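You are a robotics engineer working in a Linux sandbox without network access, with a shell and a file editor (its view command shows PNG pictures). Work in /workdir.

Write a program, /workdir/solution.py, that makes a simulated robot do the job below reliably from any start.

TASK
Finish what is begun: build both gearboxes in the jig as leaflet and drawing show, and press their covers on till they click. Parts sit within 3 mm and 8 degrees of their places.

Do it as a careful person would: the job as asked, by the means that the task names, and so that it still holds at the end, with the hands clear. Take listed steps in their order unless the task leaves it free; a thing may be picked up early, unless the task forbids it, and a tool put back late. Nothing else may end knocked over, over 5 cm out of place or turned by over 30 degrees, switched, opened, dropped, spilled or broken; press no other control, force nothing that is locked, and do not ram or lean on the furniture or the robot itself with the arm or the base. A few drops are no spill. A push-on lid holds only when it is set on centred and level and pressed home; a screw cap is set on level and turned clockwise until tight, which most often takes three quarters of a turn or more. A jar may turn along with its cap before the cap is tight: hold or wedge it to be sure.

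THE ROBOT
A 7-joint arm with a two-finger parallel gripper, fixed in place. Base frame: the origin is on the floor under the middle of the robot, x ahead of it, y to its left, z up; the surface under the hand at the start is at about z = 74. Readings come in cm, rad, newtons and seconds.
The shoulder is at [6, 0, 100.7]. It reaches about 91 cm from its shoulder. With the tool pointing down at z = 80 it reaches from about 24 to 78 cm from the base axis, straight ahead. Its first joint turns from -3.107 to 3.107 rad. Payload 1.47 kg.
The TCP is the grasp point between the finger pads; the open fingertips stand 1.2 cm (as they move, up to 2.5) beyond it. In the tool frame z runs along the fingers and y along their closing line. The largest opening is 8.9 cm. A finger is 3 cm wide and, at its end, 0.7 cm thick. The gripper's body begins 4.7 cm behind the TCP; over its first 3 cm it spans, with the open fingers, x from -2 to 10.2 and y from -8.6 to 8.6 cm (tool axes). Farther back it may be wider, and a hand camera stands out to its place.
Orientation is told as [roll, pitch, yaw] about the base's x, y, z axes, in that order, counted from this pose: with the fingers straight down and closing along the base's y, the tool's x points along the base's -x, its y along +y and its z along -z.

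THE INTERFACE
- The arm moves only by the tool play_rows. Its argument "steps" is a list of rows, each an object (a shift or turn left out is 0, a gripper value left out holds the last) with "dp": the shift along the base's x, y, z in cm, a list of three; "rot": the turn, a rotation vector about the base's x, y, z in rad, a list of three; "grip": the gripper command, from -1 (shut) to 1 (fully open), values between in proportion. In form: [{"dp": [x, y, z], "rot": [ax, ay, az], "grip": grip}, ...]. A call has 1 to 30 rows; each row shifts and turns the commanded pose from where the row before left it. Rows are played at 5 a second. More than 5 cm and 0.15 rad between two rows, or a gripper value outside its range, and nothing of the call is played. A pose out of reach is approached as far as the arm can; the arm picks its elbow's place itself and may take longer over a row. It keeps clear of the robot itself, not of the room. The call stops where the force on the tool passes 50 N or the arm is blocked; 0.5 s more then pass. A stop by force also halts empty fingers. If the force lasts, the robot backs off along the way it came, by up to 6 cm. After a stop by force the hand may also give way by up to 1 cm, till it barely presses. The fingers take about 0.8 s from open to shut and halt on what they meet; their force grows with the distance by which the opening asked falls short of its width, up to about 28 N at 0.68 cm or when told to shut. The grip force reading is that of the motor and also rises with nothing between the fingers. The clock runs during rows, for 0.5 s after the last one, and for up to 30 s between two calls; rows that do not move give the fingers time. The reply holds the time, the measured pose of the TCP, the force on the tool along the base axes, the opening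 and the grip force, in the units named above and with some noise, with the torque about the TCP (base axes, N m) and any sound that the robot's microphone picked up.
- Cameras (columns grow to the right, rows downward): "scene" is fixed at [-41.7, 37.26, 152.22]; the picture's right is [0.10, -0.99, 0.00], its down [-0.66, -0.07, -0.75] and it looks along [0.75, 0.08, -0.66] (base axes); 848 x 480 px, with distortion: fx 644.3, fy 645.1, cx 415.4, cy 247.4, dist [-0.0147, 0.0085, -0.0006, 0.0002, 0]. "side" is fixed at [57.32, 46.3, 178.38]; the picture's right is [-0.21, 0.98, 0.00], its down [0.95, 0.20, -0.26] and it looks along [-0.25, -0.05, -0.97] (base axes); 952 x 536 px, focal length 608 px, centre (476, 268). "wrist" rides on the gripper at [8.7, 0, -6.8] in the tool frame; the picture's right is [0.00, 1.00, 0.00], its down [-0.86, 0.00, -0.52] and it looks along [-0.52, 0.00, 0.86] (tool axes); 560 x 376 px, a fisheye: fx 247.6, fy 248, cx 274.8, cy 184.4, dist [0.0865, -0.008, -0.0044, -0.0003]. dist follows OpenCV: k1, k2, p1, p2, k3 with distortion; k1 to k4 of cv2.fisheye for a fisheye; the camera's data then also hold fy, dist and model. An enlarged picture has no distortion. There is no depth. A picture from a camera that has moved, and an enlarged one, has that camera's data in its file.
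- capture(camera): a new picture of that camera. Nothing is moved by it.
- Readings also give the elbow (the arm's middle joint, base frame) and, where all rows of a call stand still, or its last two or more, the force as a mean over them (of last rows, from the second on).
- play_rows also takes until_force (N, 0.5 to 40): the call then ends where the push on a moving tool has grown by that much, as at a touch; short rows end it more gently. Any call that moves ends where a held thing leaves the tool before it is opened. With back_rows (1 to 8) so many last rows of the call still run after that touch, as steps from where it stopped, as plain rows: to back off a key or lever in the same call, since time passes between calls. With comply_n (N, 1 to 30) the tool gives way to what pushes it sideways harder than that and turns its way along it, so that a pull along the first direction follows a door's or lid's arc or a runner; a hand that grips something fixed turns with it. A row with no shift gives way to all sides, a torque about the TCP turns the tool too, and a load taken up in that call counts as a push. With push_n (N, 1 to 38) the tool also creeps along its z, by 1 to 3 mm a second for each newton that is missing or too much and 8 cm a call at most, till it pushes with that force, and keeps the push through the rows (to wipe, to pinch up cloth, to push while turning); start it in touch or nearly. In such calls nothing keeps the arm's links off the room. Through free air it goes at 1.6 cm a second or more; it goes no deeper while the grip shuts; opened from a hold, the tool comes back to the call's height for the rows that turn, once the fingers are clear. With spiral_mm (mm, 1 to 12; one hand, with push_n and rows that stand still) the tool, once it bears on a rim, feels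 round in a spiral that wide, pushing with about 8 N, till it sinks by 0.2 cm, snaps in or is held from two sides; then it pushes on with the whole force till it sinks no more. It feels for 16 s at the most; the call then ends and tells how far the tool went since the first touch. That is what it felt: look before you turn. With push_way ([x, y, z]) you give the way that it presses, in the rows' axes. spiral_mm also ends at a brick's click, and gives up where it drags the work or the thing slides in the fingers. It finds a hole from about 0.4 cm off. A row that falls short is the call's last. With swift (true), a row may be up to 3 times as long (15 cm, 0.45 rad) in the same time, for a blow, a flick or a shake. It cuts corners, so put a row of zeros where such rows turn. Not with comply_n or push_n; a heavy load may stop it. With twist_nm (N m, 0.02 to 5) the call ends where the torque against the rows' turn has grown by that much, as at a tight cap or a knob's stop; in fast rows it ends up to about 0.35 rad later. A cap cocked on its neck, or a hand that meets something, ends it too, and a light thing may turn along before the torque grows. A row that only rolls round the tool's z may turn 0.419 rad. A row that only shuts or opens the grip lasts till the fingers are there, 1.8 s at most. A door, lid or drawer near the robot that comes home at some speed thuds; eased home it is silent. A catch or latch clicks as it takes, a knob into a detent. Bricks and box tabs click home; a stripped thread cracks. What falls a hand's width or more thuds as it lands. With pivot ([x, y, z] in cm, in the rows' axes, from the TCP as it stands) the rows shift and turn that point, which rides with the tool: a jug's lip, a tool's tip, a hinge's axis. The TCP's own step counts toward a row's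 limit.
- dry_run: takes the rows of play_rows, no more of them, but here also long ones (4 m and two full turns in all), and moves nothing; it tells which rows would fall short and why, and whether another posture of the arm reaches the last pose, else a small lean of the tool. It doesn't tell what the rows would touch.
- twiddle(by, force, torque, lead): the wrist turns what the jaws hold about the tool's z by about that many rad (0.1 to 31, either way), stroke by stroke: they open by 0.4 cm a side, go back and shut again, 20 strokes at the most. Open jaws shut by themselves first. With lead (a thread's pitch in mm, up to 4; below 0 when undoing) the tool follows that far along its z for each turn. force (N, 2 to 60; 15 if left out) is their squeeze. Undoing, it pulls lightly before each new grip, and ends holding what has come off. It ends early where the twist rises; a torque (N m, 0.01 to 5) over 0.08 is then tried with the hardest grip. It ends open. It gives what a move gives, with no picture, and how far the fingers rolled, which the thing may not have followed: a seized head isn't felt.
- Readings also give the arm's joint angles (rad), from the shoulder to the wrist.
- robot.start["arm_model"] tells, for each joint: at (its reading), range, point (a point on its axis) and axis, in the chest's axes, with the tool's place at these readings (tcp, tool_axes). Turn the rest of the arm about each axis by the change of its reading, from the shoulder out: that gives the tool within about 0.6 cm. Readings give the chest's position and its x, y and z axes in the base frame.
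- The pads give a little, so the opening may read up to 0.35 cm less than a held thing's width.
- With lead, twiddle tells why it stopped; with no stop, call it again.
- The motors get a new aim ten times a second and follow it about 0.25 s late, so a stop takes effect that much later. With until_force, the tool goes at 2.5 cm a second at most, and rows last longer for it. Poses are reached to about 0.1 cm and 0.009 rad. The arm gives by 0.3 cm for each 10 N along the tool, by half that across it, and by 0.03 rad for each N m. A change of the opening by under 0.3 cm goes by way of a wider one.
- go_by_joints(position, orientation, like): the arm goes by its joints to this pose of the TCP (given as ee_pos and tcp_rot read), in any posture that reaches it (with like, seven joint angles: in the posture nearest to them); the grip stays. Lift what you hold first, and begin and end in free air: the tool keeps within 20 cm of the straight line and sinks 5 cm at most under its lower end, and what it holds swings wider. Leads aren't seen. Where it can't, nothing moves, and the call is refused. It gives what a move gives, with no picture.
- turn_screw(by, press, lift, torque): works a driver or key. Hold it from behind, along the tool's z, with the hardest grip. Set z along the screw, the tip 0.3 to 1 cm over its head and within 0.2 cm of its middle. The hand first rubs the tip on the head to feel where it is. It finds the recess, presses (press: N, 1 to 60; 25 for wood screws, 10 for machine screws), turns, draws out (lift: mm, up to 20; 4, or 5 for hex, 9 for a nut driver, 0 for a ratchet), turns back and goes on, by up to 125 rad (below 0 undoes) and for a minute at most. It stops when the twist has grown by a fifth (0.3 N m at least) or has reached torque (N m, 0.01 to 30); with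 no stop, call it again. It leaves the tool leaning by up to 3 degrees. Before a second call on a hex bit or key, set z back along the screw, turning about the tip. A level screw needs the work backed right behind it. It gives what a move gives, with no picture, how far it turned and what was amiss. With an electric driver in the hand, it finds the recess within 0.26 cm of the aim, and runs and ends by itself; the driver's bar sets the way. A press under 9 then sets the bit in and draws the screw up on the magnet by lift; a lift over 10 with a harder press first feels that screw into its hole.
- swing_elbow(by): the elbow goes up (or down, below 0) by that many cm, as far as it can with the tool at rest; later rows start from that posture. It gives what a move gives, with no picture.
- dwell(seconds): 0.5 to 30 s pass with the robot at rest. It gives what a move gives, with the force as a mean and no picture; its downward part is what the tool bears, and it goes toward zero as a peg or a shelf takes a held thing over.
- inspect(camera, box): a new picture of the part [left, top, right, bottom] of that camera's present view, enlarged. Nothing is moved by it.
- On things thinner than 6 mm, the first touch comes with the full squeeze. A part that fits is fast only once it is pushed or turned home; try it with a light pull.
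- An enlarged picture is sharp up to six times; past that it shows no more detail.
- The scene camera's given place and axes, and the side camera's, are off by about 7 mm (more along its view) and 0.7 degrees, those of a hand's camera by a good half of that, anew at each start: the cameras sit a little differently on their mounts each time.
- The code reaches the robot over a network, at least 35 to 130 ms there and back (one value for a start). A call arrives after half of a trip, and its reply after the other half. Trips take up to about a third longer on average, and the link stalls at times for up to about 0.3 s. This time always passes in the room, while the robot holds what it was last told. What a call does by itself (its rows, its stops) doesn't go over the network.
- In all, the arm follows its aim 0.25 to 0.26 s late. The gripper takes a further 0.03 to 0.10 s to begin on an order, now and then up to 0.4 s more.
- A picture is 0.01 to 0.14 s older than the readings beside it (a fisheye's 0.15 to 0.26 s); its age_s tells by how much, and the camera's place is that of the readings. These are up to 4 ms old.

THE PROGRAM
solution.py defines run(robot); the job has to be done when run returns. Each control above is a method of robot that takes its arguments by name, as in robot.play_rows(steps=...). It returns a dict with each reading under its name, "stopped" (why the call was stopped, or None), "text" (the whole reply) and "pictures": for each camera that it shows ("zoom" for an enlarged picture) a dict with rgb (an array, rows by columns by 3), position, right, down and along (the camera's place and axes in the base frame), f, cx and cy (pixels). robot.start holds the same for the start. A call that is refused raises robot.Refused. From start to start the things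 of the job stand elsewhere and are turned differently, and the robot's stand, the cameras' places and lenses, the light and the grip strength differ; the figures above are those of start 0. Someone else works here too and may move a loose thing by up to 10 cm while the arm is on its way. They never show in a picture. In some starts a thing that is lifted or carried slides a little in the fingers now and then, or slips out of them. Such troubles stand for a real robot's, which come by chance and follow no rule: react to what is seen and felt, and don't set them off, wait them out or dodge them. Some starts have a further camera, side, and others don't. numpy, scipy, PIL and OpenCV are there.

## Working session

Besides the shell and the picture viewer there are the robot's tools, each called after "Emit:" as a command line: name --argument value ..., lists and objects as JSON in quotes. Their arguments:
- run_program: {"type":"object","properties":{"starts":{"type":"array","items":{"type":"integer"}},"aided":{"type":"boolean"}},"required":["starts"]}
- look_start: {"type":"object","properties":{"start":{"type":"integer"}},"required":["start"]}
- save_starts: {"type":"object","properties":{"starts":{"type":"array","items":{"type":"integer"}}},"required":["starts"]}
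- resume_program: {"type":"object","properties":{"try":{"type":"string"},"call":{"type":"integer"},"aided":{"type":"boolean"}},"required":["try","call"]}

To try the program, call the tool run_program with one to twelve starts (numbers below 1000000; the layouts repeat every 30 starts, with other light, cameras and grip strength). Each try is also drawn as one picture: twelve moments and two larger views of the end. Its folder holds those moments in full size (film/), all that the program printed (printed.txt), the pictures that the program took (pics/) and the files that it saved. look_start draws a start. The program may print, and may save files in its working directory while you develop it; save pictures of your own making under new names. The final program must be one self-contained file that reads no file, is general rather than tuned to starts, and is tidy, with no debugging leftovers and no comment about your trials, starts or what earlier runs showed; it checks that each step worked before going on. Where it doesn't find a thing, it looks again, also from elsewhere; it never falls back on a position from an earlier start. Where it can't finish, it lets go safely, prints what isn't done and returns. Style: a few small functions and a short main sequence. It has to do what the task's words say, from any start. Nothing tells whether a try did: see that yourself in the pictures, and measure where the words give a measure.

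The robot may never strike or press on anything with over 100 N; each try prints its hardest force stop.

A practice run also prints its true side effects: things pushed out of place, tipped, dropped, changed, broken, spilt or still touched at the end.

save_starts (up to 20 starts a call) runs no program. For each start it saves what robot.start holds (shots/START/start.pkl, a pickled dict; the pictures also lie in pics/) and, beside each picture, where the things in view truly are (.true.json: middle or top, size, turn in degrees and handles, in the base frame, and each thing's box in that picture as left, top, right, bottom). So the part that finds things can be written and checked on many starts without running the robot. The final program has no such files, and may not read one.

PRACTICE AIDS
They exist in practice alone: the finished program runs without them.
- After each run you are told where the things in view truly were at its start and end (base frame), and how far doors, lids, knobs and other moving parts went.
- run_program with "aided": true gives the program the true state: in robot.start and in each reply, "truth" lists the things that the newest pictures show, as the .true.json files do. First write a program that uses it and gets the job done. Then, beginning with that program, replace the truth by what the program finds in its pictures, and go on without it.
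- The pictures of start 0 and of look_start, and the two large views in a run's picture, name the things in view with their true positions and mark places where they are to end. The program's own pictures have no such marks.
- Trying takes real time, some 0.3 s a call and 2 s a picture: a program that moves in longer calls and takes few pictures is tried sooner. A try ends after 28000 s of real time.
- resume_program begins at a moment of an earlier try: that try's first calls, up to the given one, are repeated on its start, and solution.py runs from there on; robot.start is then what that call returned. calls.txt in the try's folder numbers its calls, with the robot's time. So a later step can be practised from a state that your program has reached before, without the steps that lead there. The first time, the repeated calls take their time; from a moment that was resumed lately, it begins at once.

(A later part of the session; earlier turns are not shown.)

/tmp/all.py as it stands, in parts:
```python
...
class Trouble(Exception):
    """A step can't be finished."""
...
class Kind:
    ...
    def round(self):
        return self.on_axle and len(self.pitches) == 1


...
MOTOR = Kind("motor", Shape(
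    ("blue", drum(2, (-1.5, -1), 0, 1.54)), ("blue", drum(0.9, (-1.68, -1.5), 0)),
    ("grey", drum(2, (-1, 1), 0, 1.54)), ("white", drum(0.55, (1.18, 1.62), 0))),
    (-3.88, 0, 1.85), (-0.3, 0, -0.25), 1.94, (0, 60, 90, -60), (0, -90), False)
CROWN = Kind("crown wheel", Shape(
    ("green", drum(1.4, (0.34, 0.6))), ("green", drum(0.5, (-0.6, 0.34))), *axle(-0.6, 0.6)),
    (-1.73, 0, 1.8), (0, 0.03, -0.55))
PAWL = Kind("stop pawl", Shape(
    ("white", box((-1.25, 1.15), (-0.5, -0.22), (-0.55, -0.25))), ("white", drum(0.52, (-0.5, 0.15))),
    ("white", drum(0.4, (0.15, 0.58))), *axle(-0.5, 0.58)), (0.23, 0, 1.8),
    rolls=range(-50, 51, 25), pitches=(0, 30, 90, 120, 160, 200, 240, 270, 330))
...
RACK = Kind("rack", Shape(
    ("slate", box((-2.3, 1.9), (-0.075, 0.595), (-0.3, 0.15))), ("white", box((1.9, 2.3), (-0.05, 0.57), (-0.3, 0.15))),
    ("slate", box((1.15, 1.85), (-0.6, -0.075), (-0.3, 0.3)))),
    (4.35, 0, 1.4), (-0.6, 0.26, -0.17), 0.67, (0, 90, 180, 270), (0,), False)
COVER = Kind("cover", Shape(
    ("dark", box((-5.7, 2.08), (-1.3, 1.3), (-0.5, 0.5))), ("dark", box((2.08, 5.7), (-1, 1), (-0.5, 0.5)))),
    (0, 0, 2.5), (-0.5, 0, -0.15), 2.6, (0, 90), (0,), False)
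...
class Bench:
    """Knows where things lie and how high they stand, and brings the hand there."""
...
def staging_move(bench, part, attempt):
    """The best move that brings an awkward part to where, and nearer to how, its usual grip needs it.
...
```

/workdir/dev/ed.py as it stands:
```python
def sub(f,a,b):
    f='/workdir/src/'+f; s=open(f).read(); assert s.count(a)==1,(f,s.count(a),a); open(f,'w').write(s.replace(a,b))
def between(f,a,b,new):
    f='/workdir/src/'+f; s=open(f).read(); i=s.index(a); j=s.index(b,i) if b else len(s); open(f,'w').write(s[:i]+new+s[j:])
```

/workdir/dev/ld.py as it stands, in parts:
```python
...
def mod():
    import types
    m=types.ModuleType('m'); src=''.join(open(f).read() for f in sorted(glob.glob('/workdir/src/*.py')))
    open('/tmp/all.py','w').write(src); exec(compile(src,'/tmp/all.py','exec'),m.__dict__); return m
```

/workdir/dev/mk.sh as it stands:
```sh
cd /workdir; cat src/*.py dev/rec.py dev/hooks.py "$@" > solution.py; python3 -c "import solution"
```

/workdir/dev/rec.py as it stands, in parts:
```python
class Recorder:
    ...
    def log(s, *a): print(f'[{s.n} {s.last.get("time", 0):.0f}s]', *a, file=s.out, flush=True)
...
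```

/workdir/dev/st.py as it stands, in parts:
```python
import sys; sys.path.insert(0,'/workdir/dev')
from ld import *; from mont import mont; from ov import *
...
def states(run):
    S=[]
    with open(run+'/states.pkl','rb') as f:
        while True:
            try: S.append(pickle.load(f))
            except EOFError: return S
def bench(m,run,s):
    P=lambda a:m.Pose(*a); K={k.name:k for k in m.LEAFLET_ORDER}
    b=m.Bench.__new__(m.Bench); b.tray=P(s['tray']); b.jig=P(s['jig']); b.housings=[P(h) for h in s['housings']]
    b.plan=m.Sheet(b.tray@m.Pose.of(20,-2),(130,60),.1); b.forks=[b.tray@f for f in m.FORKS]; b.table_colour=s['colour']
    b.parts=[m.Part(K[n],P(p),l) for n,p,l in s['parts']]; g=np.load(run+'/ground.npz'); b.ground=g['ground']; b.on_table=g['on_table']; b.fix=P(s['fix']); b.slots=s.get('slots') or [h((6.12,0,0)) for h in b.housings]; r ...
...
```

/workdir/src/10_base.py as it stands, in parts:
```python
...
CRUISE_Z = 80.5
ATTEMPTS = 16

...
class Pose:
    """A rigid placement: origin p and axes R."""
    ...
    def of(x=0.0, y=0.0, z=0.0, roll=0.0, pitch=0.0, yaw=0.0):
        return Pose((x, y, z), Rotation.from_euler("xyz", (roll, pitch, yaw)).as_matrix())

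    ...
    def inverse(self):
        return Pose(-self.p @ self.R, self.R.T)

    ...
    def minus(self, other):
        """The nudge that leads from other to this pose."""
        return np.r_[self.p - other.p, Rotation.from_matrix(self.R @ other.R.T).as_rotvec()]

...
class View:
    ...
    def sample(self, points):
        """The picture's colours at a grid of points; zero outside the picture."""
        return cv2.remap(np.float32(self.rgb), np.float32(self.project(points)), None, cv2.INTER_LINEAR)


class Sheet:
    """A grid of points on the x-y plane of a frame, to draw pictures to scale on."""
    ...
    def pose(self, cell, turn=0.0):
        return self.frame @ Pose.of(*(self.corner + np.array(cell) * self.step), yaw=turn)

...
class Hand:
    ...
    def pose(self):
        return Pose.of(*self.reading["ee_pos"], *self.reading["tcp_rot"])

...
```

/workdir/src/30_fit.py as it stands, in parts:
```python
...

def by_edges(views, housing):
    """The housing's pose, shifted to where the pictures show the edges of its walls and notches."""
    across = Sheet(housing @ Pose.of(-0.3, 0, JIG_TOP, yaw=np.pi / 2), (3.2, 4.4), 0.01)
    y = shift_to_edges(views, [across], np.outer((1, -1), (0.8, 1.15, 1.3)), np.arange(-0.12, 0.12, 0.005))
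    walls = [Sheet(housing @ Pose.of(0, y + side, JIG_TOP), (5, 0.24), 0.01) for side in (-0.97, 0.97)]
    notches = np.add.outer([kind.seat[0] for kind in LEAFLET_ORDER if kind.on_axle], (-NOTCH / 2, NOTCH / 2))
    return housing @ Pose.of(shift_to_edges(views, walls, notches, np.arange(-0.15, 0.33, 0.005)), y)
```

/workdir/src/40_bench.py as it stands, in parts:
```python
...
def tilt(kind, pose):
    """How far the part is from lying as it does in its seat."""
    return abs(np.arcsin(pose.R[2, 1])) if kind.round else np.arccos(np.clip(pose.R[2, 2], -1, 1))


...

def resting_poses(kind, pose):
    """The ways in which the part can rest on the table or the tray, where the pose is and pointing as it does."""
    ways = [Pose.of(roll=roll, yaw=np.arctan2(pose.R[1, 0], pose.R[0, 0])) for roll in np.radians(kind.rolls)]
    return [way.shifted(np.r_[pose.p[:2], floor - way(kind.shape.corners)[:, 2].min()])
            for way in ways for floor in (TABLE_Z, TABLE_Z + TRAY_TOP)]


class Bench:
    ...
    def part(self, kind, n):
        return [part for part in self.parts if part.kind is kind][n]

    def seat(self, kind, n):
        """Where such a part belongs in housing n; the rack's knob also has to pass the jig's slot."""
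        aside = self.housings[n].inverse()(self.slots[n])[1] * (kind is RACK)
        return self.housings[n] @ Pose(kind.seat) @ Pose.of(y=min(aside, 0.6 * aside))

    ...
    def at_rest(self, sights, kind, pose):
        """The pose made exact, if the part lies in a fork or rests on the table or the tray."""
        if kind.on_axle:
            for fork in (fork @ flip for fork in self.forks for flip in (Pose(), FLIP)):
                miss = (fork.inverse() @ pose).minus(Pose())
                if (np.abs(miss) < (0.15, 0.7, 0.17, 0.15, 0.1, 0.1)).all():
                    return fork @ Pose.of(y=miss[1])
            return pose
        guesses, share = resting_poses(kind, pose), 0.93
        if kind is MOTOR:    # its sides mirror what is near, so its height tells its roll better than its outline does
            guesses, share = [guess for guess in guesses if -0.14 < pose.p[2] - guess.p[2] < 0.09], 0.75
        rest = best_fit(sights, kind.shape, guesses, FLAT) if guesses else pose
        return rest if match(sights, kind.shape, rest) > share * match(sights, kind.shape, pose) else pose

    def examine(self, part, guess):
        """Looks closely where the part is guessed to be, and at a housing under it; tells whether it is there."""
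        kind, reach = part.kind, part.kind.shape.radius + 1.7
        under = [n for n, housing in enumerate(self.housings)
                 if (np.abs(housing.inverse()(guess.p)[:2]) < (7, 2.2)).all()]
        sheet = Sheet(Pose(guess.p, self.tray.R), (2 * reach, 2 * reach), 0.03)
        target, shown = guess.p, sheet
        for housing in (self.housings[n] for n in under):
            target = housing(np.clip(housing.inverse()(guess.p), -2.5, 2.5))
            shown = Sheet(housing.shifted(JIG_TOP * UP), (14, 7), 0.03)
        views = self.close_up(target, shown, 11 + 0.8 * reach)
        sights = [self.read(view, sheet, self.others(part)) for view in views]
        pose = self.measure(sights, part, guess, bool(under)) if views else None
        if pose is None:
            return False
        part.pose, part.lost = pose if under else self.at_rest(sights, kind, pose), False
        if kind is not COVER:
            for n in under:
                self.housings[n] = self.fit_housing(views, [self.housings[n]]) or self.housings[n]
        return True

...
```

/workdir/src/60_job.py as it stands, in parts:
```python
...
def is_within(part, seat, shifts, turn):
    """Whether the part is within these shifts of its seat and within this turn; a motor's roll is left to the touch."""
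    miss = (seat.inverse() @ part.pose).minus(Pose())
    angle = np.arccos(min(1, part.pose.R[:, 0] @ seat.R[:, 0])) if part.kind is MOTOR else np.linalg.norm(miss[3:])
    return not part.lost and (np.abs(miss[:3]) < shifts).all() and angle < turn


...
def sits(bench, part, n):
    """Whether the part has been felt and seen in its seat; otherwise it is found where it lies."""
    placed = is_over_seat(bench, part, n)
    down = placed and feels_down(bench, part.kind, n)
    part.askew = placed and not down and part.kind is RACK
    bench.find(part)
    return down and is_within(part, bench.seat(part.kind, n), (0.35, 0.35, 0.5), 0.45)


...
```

```bash
cd /workdir && cp -r src src_bak_1345 && cat > /tmp/e1.py <<'E'
import sys; sys.path.insert(0,'/workdir/dev')
from ed import *
sub('30_fit.py','''def by_edges(views, housing):''','''def shows_slits(views, motor):
    """Whether the two slits in the motor's top are seen where this pose has them."""
    face = Sheet(motor @ Pose.of(-0.4, 0, 0.77), (1.2, 1.4), 0.02)
    shade = ndimage.gaussian_filter([np.log(view.sample(face.points).mean(2) + 8) for view in views], (0, 1.5, 5))
    dark = np.minimum(shade[:, :-12], shade[:, 12:]) - shade[:, 6:-6]
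    return np.minimum(dark[:, :-25], dark[:, 25:])[..., 15:-15].max() > 0.12


def by_edges(views, housing):''')
sub('40_bench.py','''def resting_poses(kind, pose):''','''def with_true_top(views, motor, guess):
    """The motor's pose, or the same rolled over: as its slits tell or, if it lies on its side, as guessed."""
    over = motor @ Pose.of(roll=np.pi)
    may_be_over = tilt(MOTOR, motor) < 0.5 or over.R[:, 2] @ guess.R[:, 2] > 0
    return over if may_be_over and not shows_slits(views, motor) else motor


def resting_poses(kind, pose):''')
sub('40_bench.py','''        if kind is not COVER:
            for n in under:''','''        if kind is MOTOR:
            part.pose = with_true_top(views, part.pose, guess)
        if kind is not COVER:
            for n in under:''')
sub('60_job.py','''    """Whether the part is within these shifts of its seat and within this turn; a motor's roll is left to the touch."""
    miss = (seat.inverse() @ part.pose).minus(Pose())
    angle = np.arccos(min(1, part.pose.R[:, 0] @ seat.R[:, 0])) if part.kind is MOTOR else np.linalg.norm(miss[3:])
''','''    """Whether the part is within these shifts and this turn of its seat; a motor's slight roll is left to the touch."""
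    miss = (seat.inverse() @ part.pose).minus(Pose())
    angle = np.linalg.norm(miss[3:] * (0.5 if part.kind is MOTOR else 1, 1, 1))
''')
sub('10_base.py','ATTEMPTS = 16','ATTEMPTS = 24')
E
python3 /tmp/e1.py && bash dev/mk.sh && cat dev/ld.py | head -30 && cat > dev/t_flip.py <<'E'
import sys,time; sys.path.insert(0,'/workdir/dev')
from st import *
m=mod()
for run in sys.argv[1:]:
    s=[s for s in states(run) if s['kind']=='examine'][0]
    b=bench(m,run,s); part=b.parts[s['part']]
    for yaw in (0,1,2):
        part.pose=m.Pose.of(*part.pose.p[:2],74.77,roll=np.pi,yaw=yaw)
        for k in range(4):
            t=time.time(); mv=m.staging_move(b,part,k)
            if mv is None: print('none'); break
            e=lambda p: np.degrees(m.Rotation.from_matrix(p.R).as_euler('xyz')).round()
            print(run[-2:],yaw,k,'w%.2f'%mv.width,mv.rough,e(mv.pick),e(mv.release),'tilt',round(np.degrees(m.tilt(part.kind,mv.goal))),mv.goal.p,'%.0fs'%(time.time()-t))
            part.pose=mv.goal
            if m.tilt(part.kind,part.pose)<.3: break
E
python3 dev/t_flip.py runs/038_start89 runs/038_start86
```

```text
import pickle,glob,json,cv2,numpy as np,os
def load(run):
    R=[]
    with open(run+'/rec.pkl','rb') as f:
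        while True:
            try: R.append(pickle.load(f))
            except EOFError: break
    files=[x for x in sorted(glob.glob(run+'/pics/*.png'),key=lambda x:int(os.path.basename(x).split('_')[0])) if not os.path.basename(x).startswith('000_')]
    k=len(files)-sum(len(r['pics']) for r in R)
    for r in R:
        for c,p in r['pics'].items():
            r['file']=files[k]; k+=1; r['pic']=Lazy(p); r['pic'].file=r['file']
    return R
class Lazy(dict):
    def __missing__(s,k):
        if k!='rgb': raise KeyError(k)
        s[k]=cv2.imread(s.file)[...,::-1].copy(); return s[k]
def mod():
    import types
    m=types.ModuleType('m'); src=''.join(open(f).read() for f in sorted(glob.glob('/workdir/src/*.py')))
    open('/tmp/all.py','w').write(src); exec(compile(src,'/tmp/all.py','exec'),m.__dict__); return m
89 0 0 w2.50 False [  0.  55. -90.] [ -0. -35. -90.] tilt 90 [32.71 40.39 75.19] 4s
89 0 1 w2.50 False [ -0.  55. -90.] [ -0. -35. -90.] tilt 0 [32.64 40.32 74.82] 11s
89 1 0 w2.50 False [  0.  55. -33.] [  0. -40. -33.] tilt 85 [32.64 40.32 75.05] 5s
89 1 1 w2.50 False [ -0.  45. -33.] [  0. -40. -33.] tilt 0 [32.64 40.32 74.82] 7s
89 2 0 w2.50 False [   0.   55. -155.] [   0.  -40. -155.] tilt 85 [32.64 40.32 75.05] 8s
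89 2 1 w2.50 False [   0.   45. -155.] [   0.  -40. -155.] tilt 0 [32.64 40.32 74.82] 10s
86 0 0 w2.50 False [ 0. 55. 90.] [ -0. -40.  90.] tilt 85 [28.87 28.09 75.05] 9s
86 0 1 w2.50 False [-0. 45. 90.] [ -0. -40.  90.] tilt 0 [28.87 28.09 74.82] 11s
86 1 0 w2.50 False [  0.  55. 147.] [  0. -40. 147.] tilt 85 [28.87 28.09 75.05] 6s
86 1 1 w2.50 False [ -0.  45. 147.] [  0. -40. 147.] tilt 0 [28.87 28.09 74.82] 7s
86 2 0 w2.00 False [  0.  55. -65.] [  0. -45. -65.] tilt 80 [28.87 28.09 75.69] 6s
86 2 1 w2.00 False [  0.  55. -65.] [  0. -25. -65.] tilt 0 [28.87 28.09 74.85] 13s
```

```bash
cd /workdir && cat dev/calls.py; cat dev/brief.py; ls runs/039_start100; wc -l runs/039_start100/calls.txt; sed -n 1,3p runs/039_start100/calls.txt | cut -c1-200; wc dev/res_snip.py; cut -c1-160 dev/res_snip.py | head -20
```

```text
import sys; sys.path.insert(0,'/workdir/dev')
from st import *
m=mod(); run=sys.argv[1]; R=load(run); a,b=int(sys.argv[2]),int(sys.argv[3]); S=states(run); s=[s for s in S if s['n']<=max(a,S[0]['n'])][-1]; tray=m.Pose(*s['tray']); J=m.Pose(m.Pose(*s['jig']).p,tray.R)
for r in R:
    if a<=r['n']<=b and 'ee_pos' in r['reply'] and r['name']!='inspect':
        d=r['reply']; k={x:y for x,y in r['args'].items() if x not in('steps','seconds','position','orientation','like')}; st=r['args'].get('steps',[])
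        p=m.Pose.of(*d['ee_pos'],*d['tcp_rot'])
        print(r['n'],r['name'][:5],len(st) or '',k or '',f"g{(st[-1]['grip']+1)*4.45:.2f}" if st else '','->',J.inverse()(p.p),f"y{np.degrees(m.wrapped(p.yaw-J.yaw)):.0f} w{d['grip_width']} gf{d['grip_force']} F{d['ft_force']}",(d['stopped'] or '')[:50])
"""one line per step, only with the unusual things"""
import sys,re
for run in sys.argv[1:]:
    try: T=open(run+'/log.txt').read().splitlines()
    except OSError: print(run,'no log'); continue
    out=[]; cur=None
    for l in T:
        n=re.match(r'\[(\d+) (\d+)s\] *(.*)',l)
        if not n: continue
        k,t,x=n.groups()
        if x.startswith('install'): cur=[x[8:12].strip()+x[-1]]; out.append(cur); continue
        if cur is None:
            if 'LOST' in x or 'none' in x or x.startswith('#'): out.append(['init:',k,x[:60] if 'LOST' not in x else 'LOST '+' '.join(re.findall(r'(\w+) +LOST',x))])
            continue
        if x.startswith('STAGE'): cur.append(f"{k}:stage{'R'*('ROUGH' in x)}")
        elif x.startswith('RUB'): cur.append(f"{k}:rub")
        elif x.startswith('SQUARE'): cur.append(f"{k}:sq{x[7]}")
        elif x.startswith('FELT HIGH'): cur.append(f"{k}:hi{x.split()[-1]}")
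        elif x.startswith('NOT NEAR'): cur.append(f"{k}:far")
        elif x.startswith('SWEEP'): cur.append(f'{k}:sweep')
        elif x.startswith('#'):
            if 'OUT OF' in x: cur.append(f'{k}:REACH')
            elif 'blocked' in x or '50 N' in x or 'passed' in x: cur.append(f'{k}:BLOCK')
            elif 'as much as was asked' in x and 'snap' not in x: cur.append(f'{k}:touch')
            elif 'thud' in x: cur.append(f'{k}:thud')
        else:
            for w in ('DROPPED'*0 or 'zzz','NO MOVE','PICK FAILED','NONE','SETTLE','PRESS FAILED','HOUSING none','GAVE UP'):
                if w in x: cur.append(f'{k}:{w}')
            e=re.search(r'err (\d+\.\d) ',x)
            if e and 'measure' in x and float(e[1])>.35: cur.append(f'{k}:ERR{e[1]}')
    print('==',run[5:],T[-1],open(run+'/printed.txt').read()[:60].strip())
    print('   ',' | '.join(' '.join(c[:22]) for c in out if len(c)>1))
calls.txt
film
film.png
pics
printed.txt
solution.py
1051 runs/039_start100/calls.txt
1 4.2 s play_rows
2 5.8 s dwell
3 5.8 s capture
   28   170 41028 dev/res_snip.py


def _init(b, hand):
    import base64, zlib, pickle
    s = pickle.loads(zlib.decompress(base64.b64decode("eNrs3QvYrud4J+6Q2IUaVNRQJDWGIVOG2FXq+4SKNA2qti3ViFS0kmgSITa1aWK7EKzYhRZFUNUklNp+sZnKKGViKiQjpeSLEInWNhSzL
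    P = lambda a: Pose(*a); K = {k.name: k for k in LEAFLET_ORDER}
    b.hand = hand; hand.fix = P(s['fix']); b.tray = P(s['tray']); b.jig = P(s['jig']); b.housings = [P(h) for h in s['housings']]
    b.plan = Sheet(b.tray @ Pose.of(20, -2), (130, 60), .1); b.forks = [b.tray @ f for f in FORKS]; b.table_colour = s['colour']
    b.parts = [Part(K[n], P(p), l) for n, p, l in s['parts']]; b.ground = s['ground']; b.on_table = s['on_table']; b.slots = s.get('slots') or [h((6.12, 0, 0)) 
    np.savez_compressed('ground.npz', ground=b.ground, on_table=b.on_table)
Bench.__init__ = _init
_cnt = [0]
def _gate(f):
    def g(b, part, n):
        k = 2 * LEAFLET_ORDER.index(part.kind) + n
        if _cnt[0] or k == 13:
            _cnt[0] = 1
            if k >= 14: raise Trouble('the test is over')
            f(b, part, n)
    return g
```

```bash
cd /workdir && ls dev | tr '\n' ' '; cat dev/res.py 2>/dev/null | cut -c1-220; sed -n 1,30p runs/038_start89/log.txt | cut -c1-170
```

```text
aided1.py brief.py cal3.pkl cal9.pkl calls.py corr3.npy ed.py ev.sh ev2.sh exp_cal.py exp_cov.py exp_drop.py exp_fall.py exp_geo.py exp_kick.py exp_out.py exp_rack.py exp_racks.py exp_rel.py exp_rep.py exp_settle.py far.py final_1345.py firsts.py geo.py hooks.py inh.py lay.py ld.py lib0.py lib1.py mk.sh mont.py ov.py pics.py rec.py rel.py res_snip.py resume.py sheet.py show.sh st.py t_absent.py t_astray.py t_bias.py t_cal.py t_cal2.py t_cal3.py t_col.py t_col2.py t_cov.py t_edge.py t_end.py t_endmot.py t_far.py t_fit1.py t_flip.py t_fork.py t_house.py t_house2.py t_hx.py t_in.py t_kick.py t_last.py t_lean.py t_like.py t_list.py t_lost.py t_map.py t_maps.py t_maps2.py t_mot.py t_over.py t_pawl.py t_pickerr.py t_rack.py t_rackx.py t_rest.py t_roll.py t_seat.py t_slit.py t_slit2.py t_slot.py t_soft.py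 t_stage.py t_tone.py t_un.py t_v.py t_v2.py [30 46s] sweep [-9 12 33 54] -7
[55 78s]   housing [-0.07  2.13  0.  ] y-180 0.2 err [-0.05  0.01]
[64 88s]   housing [-0.07 -2.29  0.  ] y-180 0.1 err [-0.05  0.05]
[64 88s] parts 17s crow [27.9 -6.1] | stop [23.5 -1.1] | step [19.1 -1.1] | cam  [14.7 -6.1] | crow [27.9 -1.1] | stop [23.5 -6.1] | step [19.1 -6.1] | cam  [14.7 -1.1] |
[64 88s] install motor 0
[73 118s]   measure motor [ 14.48 -11.3    0.74] y120 tilt 10 like 0.73 0s err 0.1 z0.8 t0
[73 118s] STAGE motor  w 2.00 pick [ 15.55 -13.12   0.47] y120 [ 0. 15.] release [15.58  6.    0.52] y120 [ 0. 15.] tilt 0
[99 161s]   measure motor [14.6   7.77  0.74] y121 tilt 6 like 0.66 0s err 0.1 z0.8 t0
[108 176s]    # stopped in row 12: the held thing left the tool; the commanded pose is now the measured one  [] [41.29, 37.92, 80.48] 1.69
[109 179s]    # stopped in row 8: the force on the tool changed by as much as was asked; the commanded pose now lies on the row's line, as far along as the tool got  [] [
[111 182s]   DROPPED motor [6.86 3.44 4.52] y165
[111 182s] SWEEP [16.] -7
[115 186s]   EXAMINE lost motor [13.39  7.82  1.  ] y133
[124 197s]   measure motor [13.36  7.91  0.77] y130 tilt 6 like 0.85 3s err 0.1 z0.8 t180
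[142 232s]   felt motor 0.59
[151 241s]   measure motor [3.47 2.08 1.73] y179 tilt 9 like 0.67 0s err 0.2 z1.9 t180
[151 241s]   housing [-0.29  2.1   0.  ] y180 -0.0 err [0.03 0.05]
[151 241s]   near motor [ 0.12  0.01 -0.12] [-7. -6. -1.]
[151 241s] install motor 1
[160 253s]   measure motor [-3.18 -7.91  0.71] y101 tilt 5 like 0.76 0s err 0.1 z0.8 t0
[180 290s]   felt motor 0.6
[189 300s]   measure motor [ 3.47 -2.23  1.73] y-178 tilt 12 like 0.60 0s err 0.2 z1.9 t0
[189 300s]   housing [-0.29 -2.19  0.  ] y180 0.0 err [-0.04  0.02]
[189 300s]   near motor [ 0.12  0.04 -0.12] [12. -4.  2.]
[189 300s] install crown wheel 0
[198 313s]   measure crown wheel [27.91 -6.11  1.61] y-179 tilt 1 like 0.66 0s err 0.1 z1.6 t90
[217 343s]   FELT HIGH crown wheel 0.16
[226 353s]   measure crown wheel [1.56 2.16 2.04] y173 tilt 8 like 0.69 0s err 0.0 z2.0 t98
[226 353s]   housing [-0.27  2.07  0.  ] y-180 0.1 err [-0.06  0.  ]
[226 353s]   SQUARE True
```

```bash
cd /workdir && cat dev/resume.py | cut -c1-250; cat dev/rec.py | cut -c1-220; cat dev/exp_drop.py | cut -c1-220
```

```text
"""usage: resume.py RUN CALL FIRST_STEP [N_STEPS]  -> dev/res_snip.py (state at or before CALL; steps counted 0..13)"""
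import sys,base64,zlib; sys.path.insert(0,'/workdir/dev')
from st import *
run,call,first=sys.argv[1],int(sys.argv[2]),int(sys.argv[3]); count=int(sys.argv[4]) if len(sys.argv)>4 else 14
S=states(run); s=[s for s in S if s['n']<=call][-1]; g=np.load(run+'/ground.npz')
s=dict(s); s['ground']=g['ground']; s['on_table']=g['on_table']
blob=base64.b64encode(zlib.compress(pickle.dumps(s),9)).decode(); print('state of call',s['n'],s['kind'],len(blob))
open('dev/res_snip.py','w').write(f'''

def _init(b, hand):
    import base64, zlib, pickle
    s = pickle.loads(zlib.decompress(base64.b64decode("{blob}")))
    P = lambda a: Pose(*a); K = {{k.name: k for k in LEAFLET_ORDER}}
    b.hand = hand; hand.fix = P(s['fix']); b.tray = P(s['tray']); b.jig = P(s['jig']); b.housings = [P(h) for h in s['housings']]
    b.plan = Sheet(b.tray @ Pose.of(20, -2), (130, 60), .1); b.forks = [b.tray @ f for f in FORKS]; b.table_colour = s['colour']
    b.parts = [Part(K[n], P(p), l) for n, p, l in s['parts']]; b.ground = s['ground']; b.on_table = s['on_table']; b.slots = s.get('slots') or [h((6.12, 0, 0)) for h in b.housings]
    np.savez_compressed('ground.npz', ground=b.ground, on_table=b.on_table)
Bench.__init__ = _init
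_cnt = [0]
def _gate(f):
    def g(b, part, n):
        k = 2 * LEAFLET_ORDER.index(part.kind) + n
        if _cnt[0] or k == {first}:
            _cnt[0] = 1
            if k >= {first + count}: raise Trouble('the test is over')
            f(b, part, n)
    return g
install, close = _gate(install), _gate(close)
_run2 = run
def run(robot):
    a = robot.dwell(seconds=.5); a = dict(a); a['pictures'] = robot.capture(camera='wrist')['pictures']
    class W:
        start = a; Refused = robot.Refused
        def __getattr__(s, k): return getattr(robot, k)
    _run2(W())
''')


class Recorder:
    def __init__(s, robot):
        import pickle, time
        s.r, s.start, s.Refused, s.n = robot, robot.start, robot.Refused, 0
        s.f = open('rec.pkl', 'wb'); s.pickle = pickle; s.tag = ''; s.out = open('log.txt', 'w'); s.last = robot.start
    def log(s, *a): print(f'[{s.n} {s.last.get("time", 0):.0f}s]', *a, file=s.out, flush=True)
    def __getattr__(s, name):
        def call(**k):
            r = getattr(s.r, name)(**k); s.n += 1
            if 'ee_pos' in r: s.before, s.last = s.last, r
            if r.get('pictures'): s.lastpic = r
            d = {a: b for a, b in r.items() if a != 'pictures'}
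            pics = {c: {a: b for a, b in p.items() if a != 'rgb'} for c, p in r.get('pictures', {}).items()}
            s.pickle.dump(dict(n=s.n, name=name, args=k, reply=d, pics=pics, tag=s.tag, pose=(s.last['ee_pos'], s.last['tcp_rot'], s.last['grip_width'])), s.f); s.f.flush()
            if name == 'play_rows' and (r['stopped'] or 'heard' in r['text'] or 'out of reach' in r['text']):
                s.log('   #', r['stopped'], 'OUT OF REACH' * ('out of reach' in r['text']), [l for l in r['text'].splitlines() if 'heard' in l], r['ee_pos'], r['grip_width'])
            return r
        return call


def run(robot):
    np.set_printoptions(precision=2, suppress=True, linewidth=200)
    import pickle
    truth = robot.start['truth']; robot = Recorder(robot); h = Hand(robot); L = robot.log
    misfit, tray = min((spot_tray(View(p)) for p in robot.start['pictures'].values()), key=lambda x: x[0])
    h.opening = 3.0
    h.go(Pose((tray @ Pose.of(0, -5)).at_height(h.pose.p[2]).p), tray @ Pose.of(3, -2, 18))
    robot.tag = 'first'; misfit, tray = spot_tray(h.look()); V = []; robot.tag = 'cal'
    for yaw, s in ((np.pi, -1), (0, 1)):
        h.go(Pose(tray((8, -8, 14)), h.aim.R), tray @ Pose.of(8, -8, 14, yaw=yaw))
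        for U in (-8.8 * s, 8.8 * s):
            for d, z in ((0, 11), (6, 7)):
                h.go(tray @ Pose.of(U + s * d, -1, z, yaw=yaw)); V.append(h.zoom(tray(block(1.5, 11.5, .6, .6, x=U))))
    h.fix, tray = solve_mount(V, tray); pickle.dump((h.fix.p, h.fix.R, tray.p, tray.R), open('cal.pkl', 'wb'))
    robot.tag = 'over'
    for x in (-12, 10, 32, 50): h.go(tray @ Pose.of(x, -8, 18)); h.look()
    def views(c, tag):
        robot.tag = tag
        for x, y, z in ((8.7, 0, 5.5), (1, 0, 6), (6, -7, 5.5)):
            h.go(Pose(c, tray.R) @ Pose.of(x, y, z)); h.zoom(c + block(3, 3, -1, 1))
    rng = np.random.default_rng(int(tray.p[0] * 100))
    W = list(zip(('crown wheel', 'stop pawl', 'step wheel', 'cam wheel'), (-6.6, -2.2, 2.2, 6.6)))
    for name, u in W: views(tray((u, -2.5, 1.6)), 'fork ' + name)
    jig = tray @ Pose.of(21.38, -3.54)
    spots = [tray((-4.4, -.5, 0)), tray((4.5, 0, 0)), tray((12, -1, 0)), tray((-3, -8, 0)), tray((5, -8, 0)), jig((-2, 2.2, 0)), jig((1, -2, 0)), jig((-4, 0, 0))]
    jobs = [(n, u, v) for n, u in W for v in (-2.5, 2.5)]; order = rng.permutation(8)
    for (name, u, v), k in zip(jobs, order):
        g = tray @ Pose.of(u, v, 1.6 - .5 + 2.49); h.opening = 3
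        h.go(g.at_height(83), g.shifted(UP)); h.go(g, step=.5, until_force=6); h.settle(g)
        h.opening = 1.8; h.play([h.row()] * 5); h.go(g.shifted(UP), step=.5); h.go(g.at_height(80.5))
        a = Pose(spots[k], tray.R).at_height(80.5); rows = h.rows_to(a, 3); h.opening = 2.8
        rows[-1]['grip'] = h.row()['grip']; h.play(rows + [h.row()] * 5); h.go(a.at_height(88)); robot.tag = 'where'; h.look()
        T = [t for t in robot.lastpic['truth'] if t['name'] == name]
        if not T: L(name, k, 'not seen'); continue
        t = min(T, key=lambda t: np.linalg.norm(np.array(t['centre'][:2]) - a.p[:2]))
        L(name, k, tray.inverse()(spots[k]), '->', tray.inverse()(t['centre']), 'yaw', t['yaw'] - round(np.degrees(tray.yaw)), 'tilt', t['tilt'])
        views(np.array(t['centre']), 'drop ' + name)
```

```bash
cd /workdir && python3 dev/resume.py runs/038_start89 115 0 1 && bash dev/mk.sh dev/res_snip.py && sed -n 112,118p runs/038_start89/calls.txt
```

```text
state of call 115 examine 25720
112 184.1 s play_rows
113 185.8 s dwell
114 185.9 s inspect
115 186.0 s inspect
116 189.3 s play_rows
117 190.9 s dwell
118 191.1 s inspect
```

Emit:
resume_program --try "038_start89" --call 115 --aided true

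```text
start 89: the program ran to its end; ended at 369 s after 110 calls; force stops 0; side effects: none; picture: runs/040_start89/film.png
truly, at the start (base frame, cm): housing half middle [50.1, 37.2, 75.4], turned -45.0 degrees; can motor middle [46.2, 53.9, 74.8], turned -104.0 degrees; crown wheel middle [33.0, 59.7, 75.6], turned -45.0 degrees; stop pawl middle [36.1, 56.6, 75.5], turned -45.0 degrees; step wheel middle [39.3, 53.5, 75.6], turned -45.0 degrees; cam wheel middle [42.4, 50.4, 75.6], turned -45.0 degrees; slide rack middle [35.0, 28.5, 74.3], turned 13.0 degrees; housing half middle [47.0, 34.1, 75.4], turned -45.0 degrees; can motor middle [56.2, 39.0, 74.8], turned -124.0 degrees; crown wheel middle [29.5, 56.2, 75.6], turned -45.0 degrees; stop pawl middle [32.6, 53.1, 75.5], turned -45.0 degrees; step wheel middle [35.7, 50.0, 75.6], turned -45.0 degrees; cam wheel middle [38.8, 46.9, 75.6], turned -45.0 degrees; slide rack middle [73.1, 19.9, 74.3], turned -116.0 degrees; housing cover middle [53.6, 21.6, 74.5], turned 71.0 degrees; housing cover middle [66.0, 28.6, 74.5], turned 88.0 degrees
truly, at the end (base frame, cm): housing half middle [50.1, 37.2, 75.4], turned -45.0 degrees; can motor middle [44.4, 36.6, 75.9], turned -46.0 degrees; crown wheel middle [33.0, 59.7, 75.6], turned -45.0 degrees; stop pawl middle [36.1, 56.6, 75.5], turned -45.0 degrees; step wheel middle [39.3, 53.5, 75.6], turned -45.0 degrees; cam wheel middle [42.4, 50.4, 75.6], turned -45.0 degrees; slide rack middle [35.0, 28.5, 74.3], turned 13.0 degrees; housing half middle [47.1, 34.0, 75.4], turned -44.0 degrees; can motor middle [56.2, 39.0, 74.8], turned -124.0 degrees; crown wheel middle [29.5, 56.2, 75.6], turned -45.0 degrees; stop pawl middle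 [32.6, 53.1, 75.5], turned -45.0 degrees; step wheel middle [35.7, 50.0, 75.6], turned -45.0 degrees; cam wheel middle [38.8, 46.9, 75.6], turned -45.0 degrees; slide rack middle [73.1, 19.9, 74.3], turned -116.0 degrees; housing cover middle [53.6, 21.6, 74.5], turned 71.0 degrees; housing cover middle [66.0, 28.6, 74.5], turned 88.0 degrees
Stopped, as the test is over. Not done: motor 2, crown wheel 1, crown wheel 2, stop pawl 1, stop pawl 2, step wheel 1, step wheel 2, cam wheel 1, cam wheel 2, rack 1, rack 2, cover 1, cover 2
```

```bash
cd /workdir && cut -c1-190 runs/040_start89/log.txt
```

```text
[0 187s] install motor 0
[0 187s] SWEEP [16.] -7
[4 191s]   EXAMINE lost motor [13.42  7.86  1.  ] y129
[13 202s]   measure motor [13.34  7.92  0.74] y129 tilt 6 like 0.85 3s err 0.1 z0.8 t180
[13 202s] STAGE motor  w 2.50 pick [13.3   7.52  1.34] y-140 [ 0. 45.] release [13.9   8.07  1.38] y-140 [  0. -40.] tilt 95
[36 250s]    # stopped in row 7: the force on the tool changed by as much as was asked; the commanded pose now lies on the row's line, as far along as the tool got  [] [31.26, 39.94, 77.31] 
[47 264s]   measure motor [13.4   7.99  0.96] y131 tilt 88 like 0.77 3s err 0.0 z1.0 t90
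[47 264s] STAGE motor  w 2.50 pick [13.13  7.43  1.28] y-140 [-0. 45.] release [13.77  7.96  1.44] y-140 [ -0. -40.] tilt 5
[76 319s]   measure motor [13.59  8.05  0.71] y129 tilt 7 like 0.78 0s err 0.1 z0.8 t0
[98 357s]   felt motor 0.56
[107 367s]   measure motor [3.52 2.31 1.85] y-180 tilt 1 like 0.56 0s err 0.1 z1.9 t0
[107 367s]   housing [-0.29  2.12  0.  ] y-180 0.2 err [0.03 0.02]
[107 367s]   near motor [ 0.08 -0.17  0.  ] [-1. -1.  0.]
[108 369s] end 25
```

```bash
cd /workdir && cat dev/sheet.py; ls runs/039_start100/pics | wc -l; ls runs/039_start100/pics | sed -n '40,44p'; grep -c inspect runs/039_start100/calls.txt
```

```text
"""sheet.py RUN first last [every] -> v/a.jpg : contact sheet of the zoom pictures"""
import sys,glob,os,cv2,numpy as np
run,a,b=sys.argv[1],int(sys.argv[2]),int(sys.argv[3]); ev=int(sys.argv[4]) if len(sys.argv)>4 else 1; S=int(sys.argv[5]) if len(sys.argv)>5 else 300
F=sorted(((int(os.path.basename(f).split('_')[0]),f) for f in glob.glob(run+'/pics/*zoom.png')))
F=[x for x in F if a<=x[0]<=b]
if ev==0: F=[x for i,x in enumerate(F) if i==0 or x[0]-F[i-1][0]>3]
else: F=F[::ev]
ims=[]
for n,f in F:
    im=cv2.resize(cv2.imread(f),(S,S),interpolation=cv2.INTER_AREA); cv2.putText(im,str(n),(4,20),0,.7,(0,0,255),2); ims.append(im)
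C=1800//S
while len(ims)%C: ims.append(ims[0]*0)
cv2.imwrite('v/a.jpg',np.vstack([np.hstack(ims[i:i+C]) for i in range(0,len(ims),C)]),[1,88]); print([n for n,f in F])
330
056_zoom.png
062_zoom.json
062_zoom.png
066_zoom.json
066_zoom.png
161
```

```bash
cd /workdir && python3 dev/sheet.py runs/039_start100 60 480 0 300
```

```text
[62, 66, 73, 80, 84, 91, 119, 123, 130, 140, 151, 175, 185, 218, 234, 269, 273, 296, 330, 340, 368, 378, 407, 423, 446]
```

View /workdir/v/a.jpg

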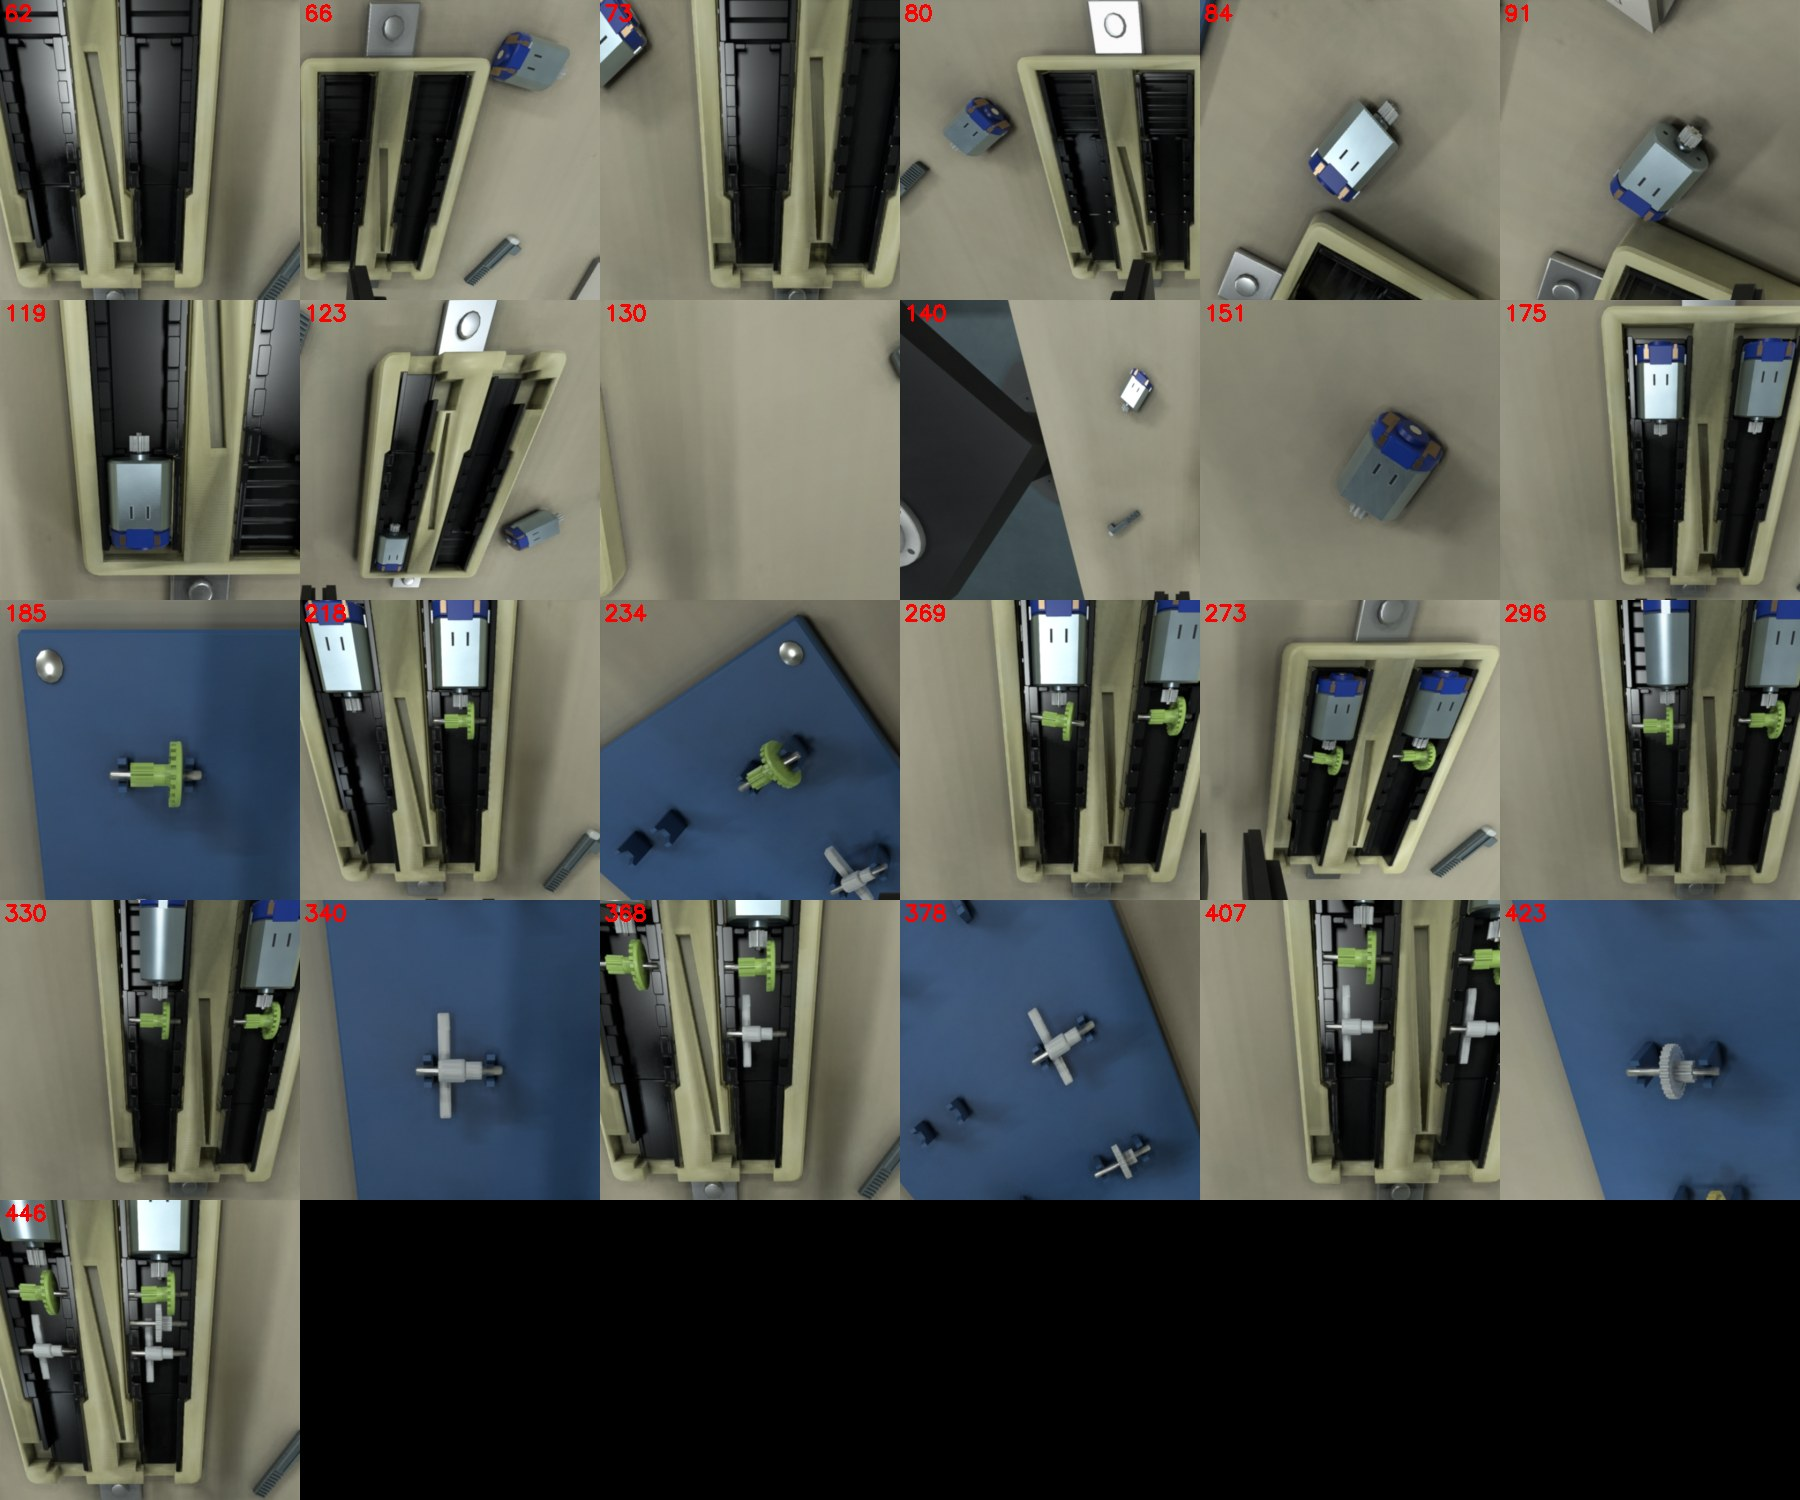

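```bash
cd /workdir && sed -n 330,340p runs/039_start100/calls.txt && cat > /tmp/e2.py <<'E'
import sys; sys.path.insert(0,'/workdir/dev')
from ed import *
sub('60_job.py','part.askew = placed and not down and part.kind is RACK','part.askew = placed and not down and part.kind in (MOTOR, RACK)')
E
python3 /tmp/e2.py; cat > dev/exp_side.py <<'E'


def _lp(b, sights):
    _lp0(b, sights)
    for k in (MOTOR, CROWN):
        for n in (0, 1):
            p = b.part(k, n); p.pose, p.lost = b.seat(k, n), False
_lp0 = Bench.list_parts; Bench.list_parts = _lp
_in = install
def install(b, part, n):
    if part.kind is PAWL: raise Trouble('the test is over')
    _in(b, part, n)
_run2 = run
def run(robot):
    robot.play_rows(steps=[{"dp": [0, 0, 3], "grip": 1}] * 3)
    a = dict(robot.dwell(seconds=.5)); a['pictures'] = {}
    for c in ('wrist', 'scene'): a['pictures'].update(robot.capture(camera=c)['pictures'])
    class W:
        start = a; Refused = robot.Refused
        def __getattr__(s, k): return getattr(robot, k)
    _run2(W())
E
bash dev/mk.sh dev/exp_side.py; sed -n '/^def calibrate/,$p' src/20_calibrate.py
```

```text
330 460.3 s dwell
331 460.4 s inspect
332 461.7 s play_rows
333 463.2 s dwell
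334 463.3 s inspect
335 467.4 s play_rows
336 468.9 s dwell
337 469.0 s inspect
338 470.1 s play_rows
339 471.6 s dwell
340 471.7 s inspect
def calibrate(hand):
    """Looks at the tray's screws from both sides, corrects the hand camera, and gives the tray's frame."""
    tray, pictures = find_tray(hand), []
    for rise in (0, 2, 4):
        for yaw, way in ((np.pi, -1), (0, 1)):
            hand.go(Pose(tray((8, -8, 14)), hand.aim.R), tray @ Pose.of(8, -8, 14, yaw=yaw))
            for x, (ahead, height) in itertools.product((-8.8 * way, 8.8 * way), ((0, 11), (6, 7))):
                hand.go(tray @ Pose.of(x + way * ahead, -1, height + rise, yaw=yaw))
                pictures.append(hand.zoom(tray(box((x - 0.8, x + 0.8), (-6.6, 6.6), (TRAY_TOP,)))).picture)
        solution = solve_mount(pictures, tray)
        if solution:
            hand.fix, tray = solution
            return tray
    raise Trouble("the tray's screws weren't seen well enough to set the hand camera by")
```

Emit:
resume_program --try "039_start100" --call 336 --aided true

```text
start 100: the program ran to its end; ended at 734 s after 175 calls; force stops 0; side effects: none; picture: runs/041_start100/film.png
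truly, at the start (base frame, cm): housing half middle [39.5, 33.7, 75.4], turned -45.0 degrees; can motor middle [38.5, 41.3, 74.8], turned 31.0 degrees; crown wheel middle [22.4, 56.2, 75.6], turned -45.0 degrees; stop pawl middle [25.5, 53.1, 75.5], turned -45.0 degrees; step wheel middle [28.6, 50.0, 75.6], turned -45.0 degrees; cam wheel middle [31.8, 46.9, 75.6], turned -45.0 degrees; slide rack middle [49.0, 34.1, 74.3], turned 108.0 degrees; housing half middle [36.4, 30.6, 75.4], turned -45.0 degrees; can motor middle [30.1, 28.4, 74.8], turned -101.0 degrees; crown wheel middle [18.9, 52.7, 75.6], turned -45.0 degrees; stop pawl middle [22.0, 49.6, 75.5], turned -45.0 degrees; step wheel middle [25.1, 46.5, 75.6], turned -45.0 degrees; cam wheel middle [28.2, 43.3, 75.6], turned -45.0 degrees; slide rack middle [28.0, 21.6, 74.3], turned -99.0 degrees; housing cover middle [42.2, 14.7, 74.5], turned -142.0 degrees; housing cover middle [52.8, 21.9, 74.5], turned -28.0 degrees
truly, at the end (base frame, cm): housing half middle [39.7, 33.6, 75.4], turned -45.0 degrees; can motor middle [37.0, 36.4, 75.9], turned -45.0 degrees; crown wheel middle [35.3, 31.7, 75.8], turned -46.0 degrees; stop pawl middle [25.5, 53.1, 75.5], turned -45.0 degrees; step wheel middle [28.6, 50.0, 75.6], turned -45.0 degrees; cam wheel middle [31.8, 46.9, 75.6], turned -45.0 degrees; slide rack middle [49.0, 34.1, 74.3], turned 108.0 degrees; housing half middle [36.5, 30.5, 75.4], turned -46.0 degrees; can motor middle [33.8, 33.3, 75.9], turned -46.0 degrees; crown wheel middle [38.4, 34.8, 75.8], turned -44.0 degrees; stop pawl middle [39.9, 33.4, 75.7], turned -45.0 degrees; step wheel middle [25.1, 46.5, 75.6], turned -45.0 degrees; cam wheel middle [28.2, 43.3, 75.6], turned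 -45.0 degrees; slide rack middle [28.0, 21.6, 74.3], turned -99.0 degrees; housing cover middle [42.2, 14.7, 74.5], turned -142.0 degrees; housing cover middle [52.8, 21.9, 74.5], turned -28.0 degrees
Stopped, as the test is over. Not done: stop pawl 1, stop pawl 2, step wheel 1, step wheel 2, cam wheel 1, cam wheel 2, rack 1, rack 2, cover 1, cover 2
```

```bash
cd /workdir; cut -c1-170 runs/041_start100/log.txt; sed -n '334,340p' runs/041_start100/calls.txt
```

```text
[30 514s] sweep [-9 12 33 54] -7
[55 544s]   housing [-0.23  2.12  0.  ] y179 -0.9 err [ 0.   -0.04]
[64 554s]   housing [-0.3  -2.32  0.  ] y-180 0.0 err [ 0.01 -0.05]
[64 554s] parts 17s crow [27.9 -1. ] | stop [23.5 -1. ] | step [19.1 -6. ] | cam  [14.7 -6.1] | crow [27.9 -6. ] | stop [23.5 -6. ] | step [19.1 -1. ] | cam  [14.7 -1.1] 
[64 554s] install motor 0
[66 576s]    # stopped in row 4: the force on the tool changed by as much as was asked; the commanded pose now lies on the row's line, as far along as the tool got  [] [3
[67 577s]   FELT HIGH motor 1.22
[76 586s]   measure motor [3.91 1.89 2.16] y178 tilt 86 like 0.58 3s err 0.1 z2.2 t90
[76 586s]   housing [-0.24  2.13  0.  ] y179 -0.9 err [ 0.01 -0.05]
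[76 586s] STAGE motor  w 2.50 pick [4.13 1.61 3.3 ] y89 [-2. 45.] release [8.32 8.79 1.13] y89 [  0. -40.] tilt 1
[94 632s]   unwind [0.984, -0.157, 0.016, 2.417, 0.003, 0.881, -1.358]
[103 643s]   measure motor [8.12 9.64 0.76] y173 tilt 11 like 0.75 3s err 0.1 z0.8 t0
[122 676s]   felt motor 0.59
[131 685s]   measure motor [3.66 2.11 1.82] y179 tilt 6 like 0.63 0s err 0.1 z1.9 t0
[131 685s]   housing [-0.28  2.12  0.  ] y179 -0.8 err [ 0.05 -0.04]
[131 685s]   near motor [-0.06 -0.03 -0.03] [ 5. -3.  0.]
[131 685s] install motor 1
[135 691s]   felt motor 0.59
[144 700s]   measure motor [ 3.57 -2.3   1.8 ] y179 tilt 6 like 0.61 0s err 0.1 z1.9 t0
[144 700s]   housing [-0.29 -2.31  0.  ] y-180 0.1 err [ 0.   -0.06]
[144 700s]   near motor [ 0.02 -0.   -0.05] [-5. -2. -1.]
[144 700s] install crown wheel 0
[148 708s]   felt crown wheel 0.03
[157 716s]   measure crown wheel [1.49 2.16 1.9 ] y178 tilt 1 like 0.72 0s err 0.1 z1.8 t90
[157 716s]   housing [-0.26  2.14  0.  ] y179 -0.8 err [ 0.03 -0.06]
[157 716s]   near crown wheel [-0.02 -0.05  0.1 ] [-1.  0. -1.]
[157 716s] install crown wheel 1
[161 723s]   felt crown wheel 0.03
[170 732s]   measure crown wheel [ 1.42 -2.27  1.89] y179 tilt 1 like 0.69 0s err 0.1 z1.8 t90
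[170 732s]   housing [-0.3  -2.33  0.  ] y-180 0.1 err [ 0.01 -0.04]
[170 732s]   near crown wheel [ 0.01 -0.06  0.09] [-1.  0. -1.]
[171 734s] end 39
334 463.3 s inspect
335 467.4 s play_rows
336 468.9 s dwell
337 470.1 s play_rows
338 471.1 s dwell
339 471.1 s capture
340 471.2 s capture
```

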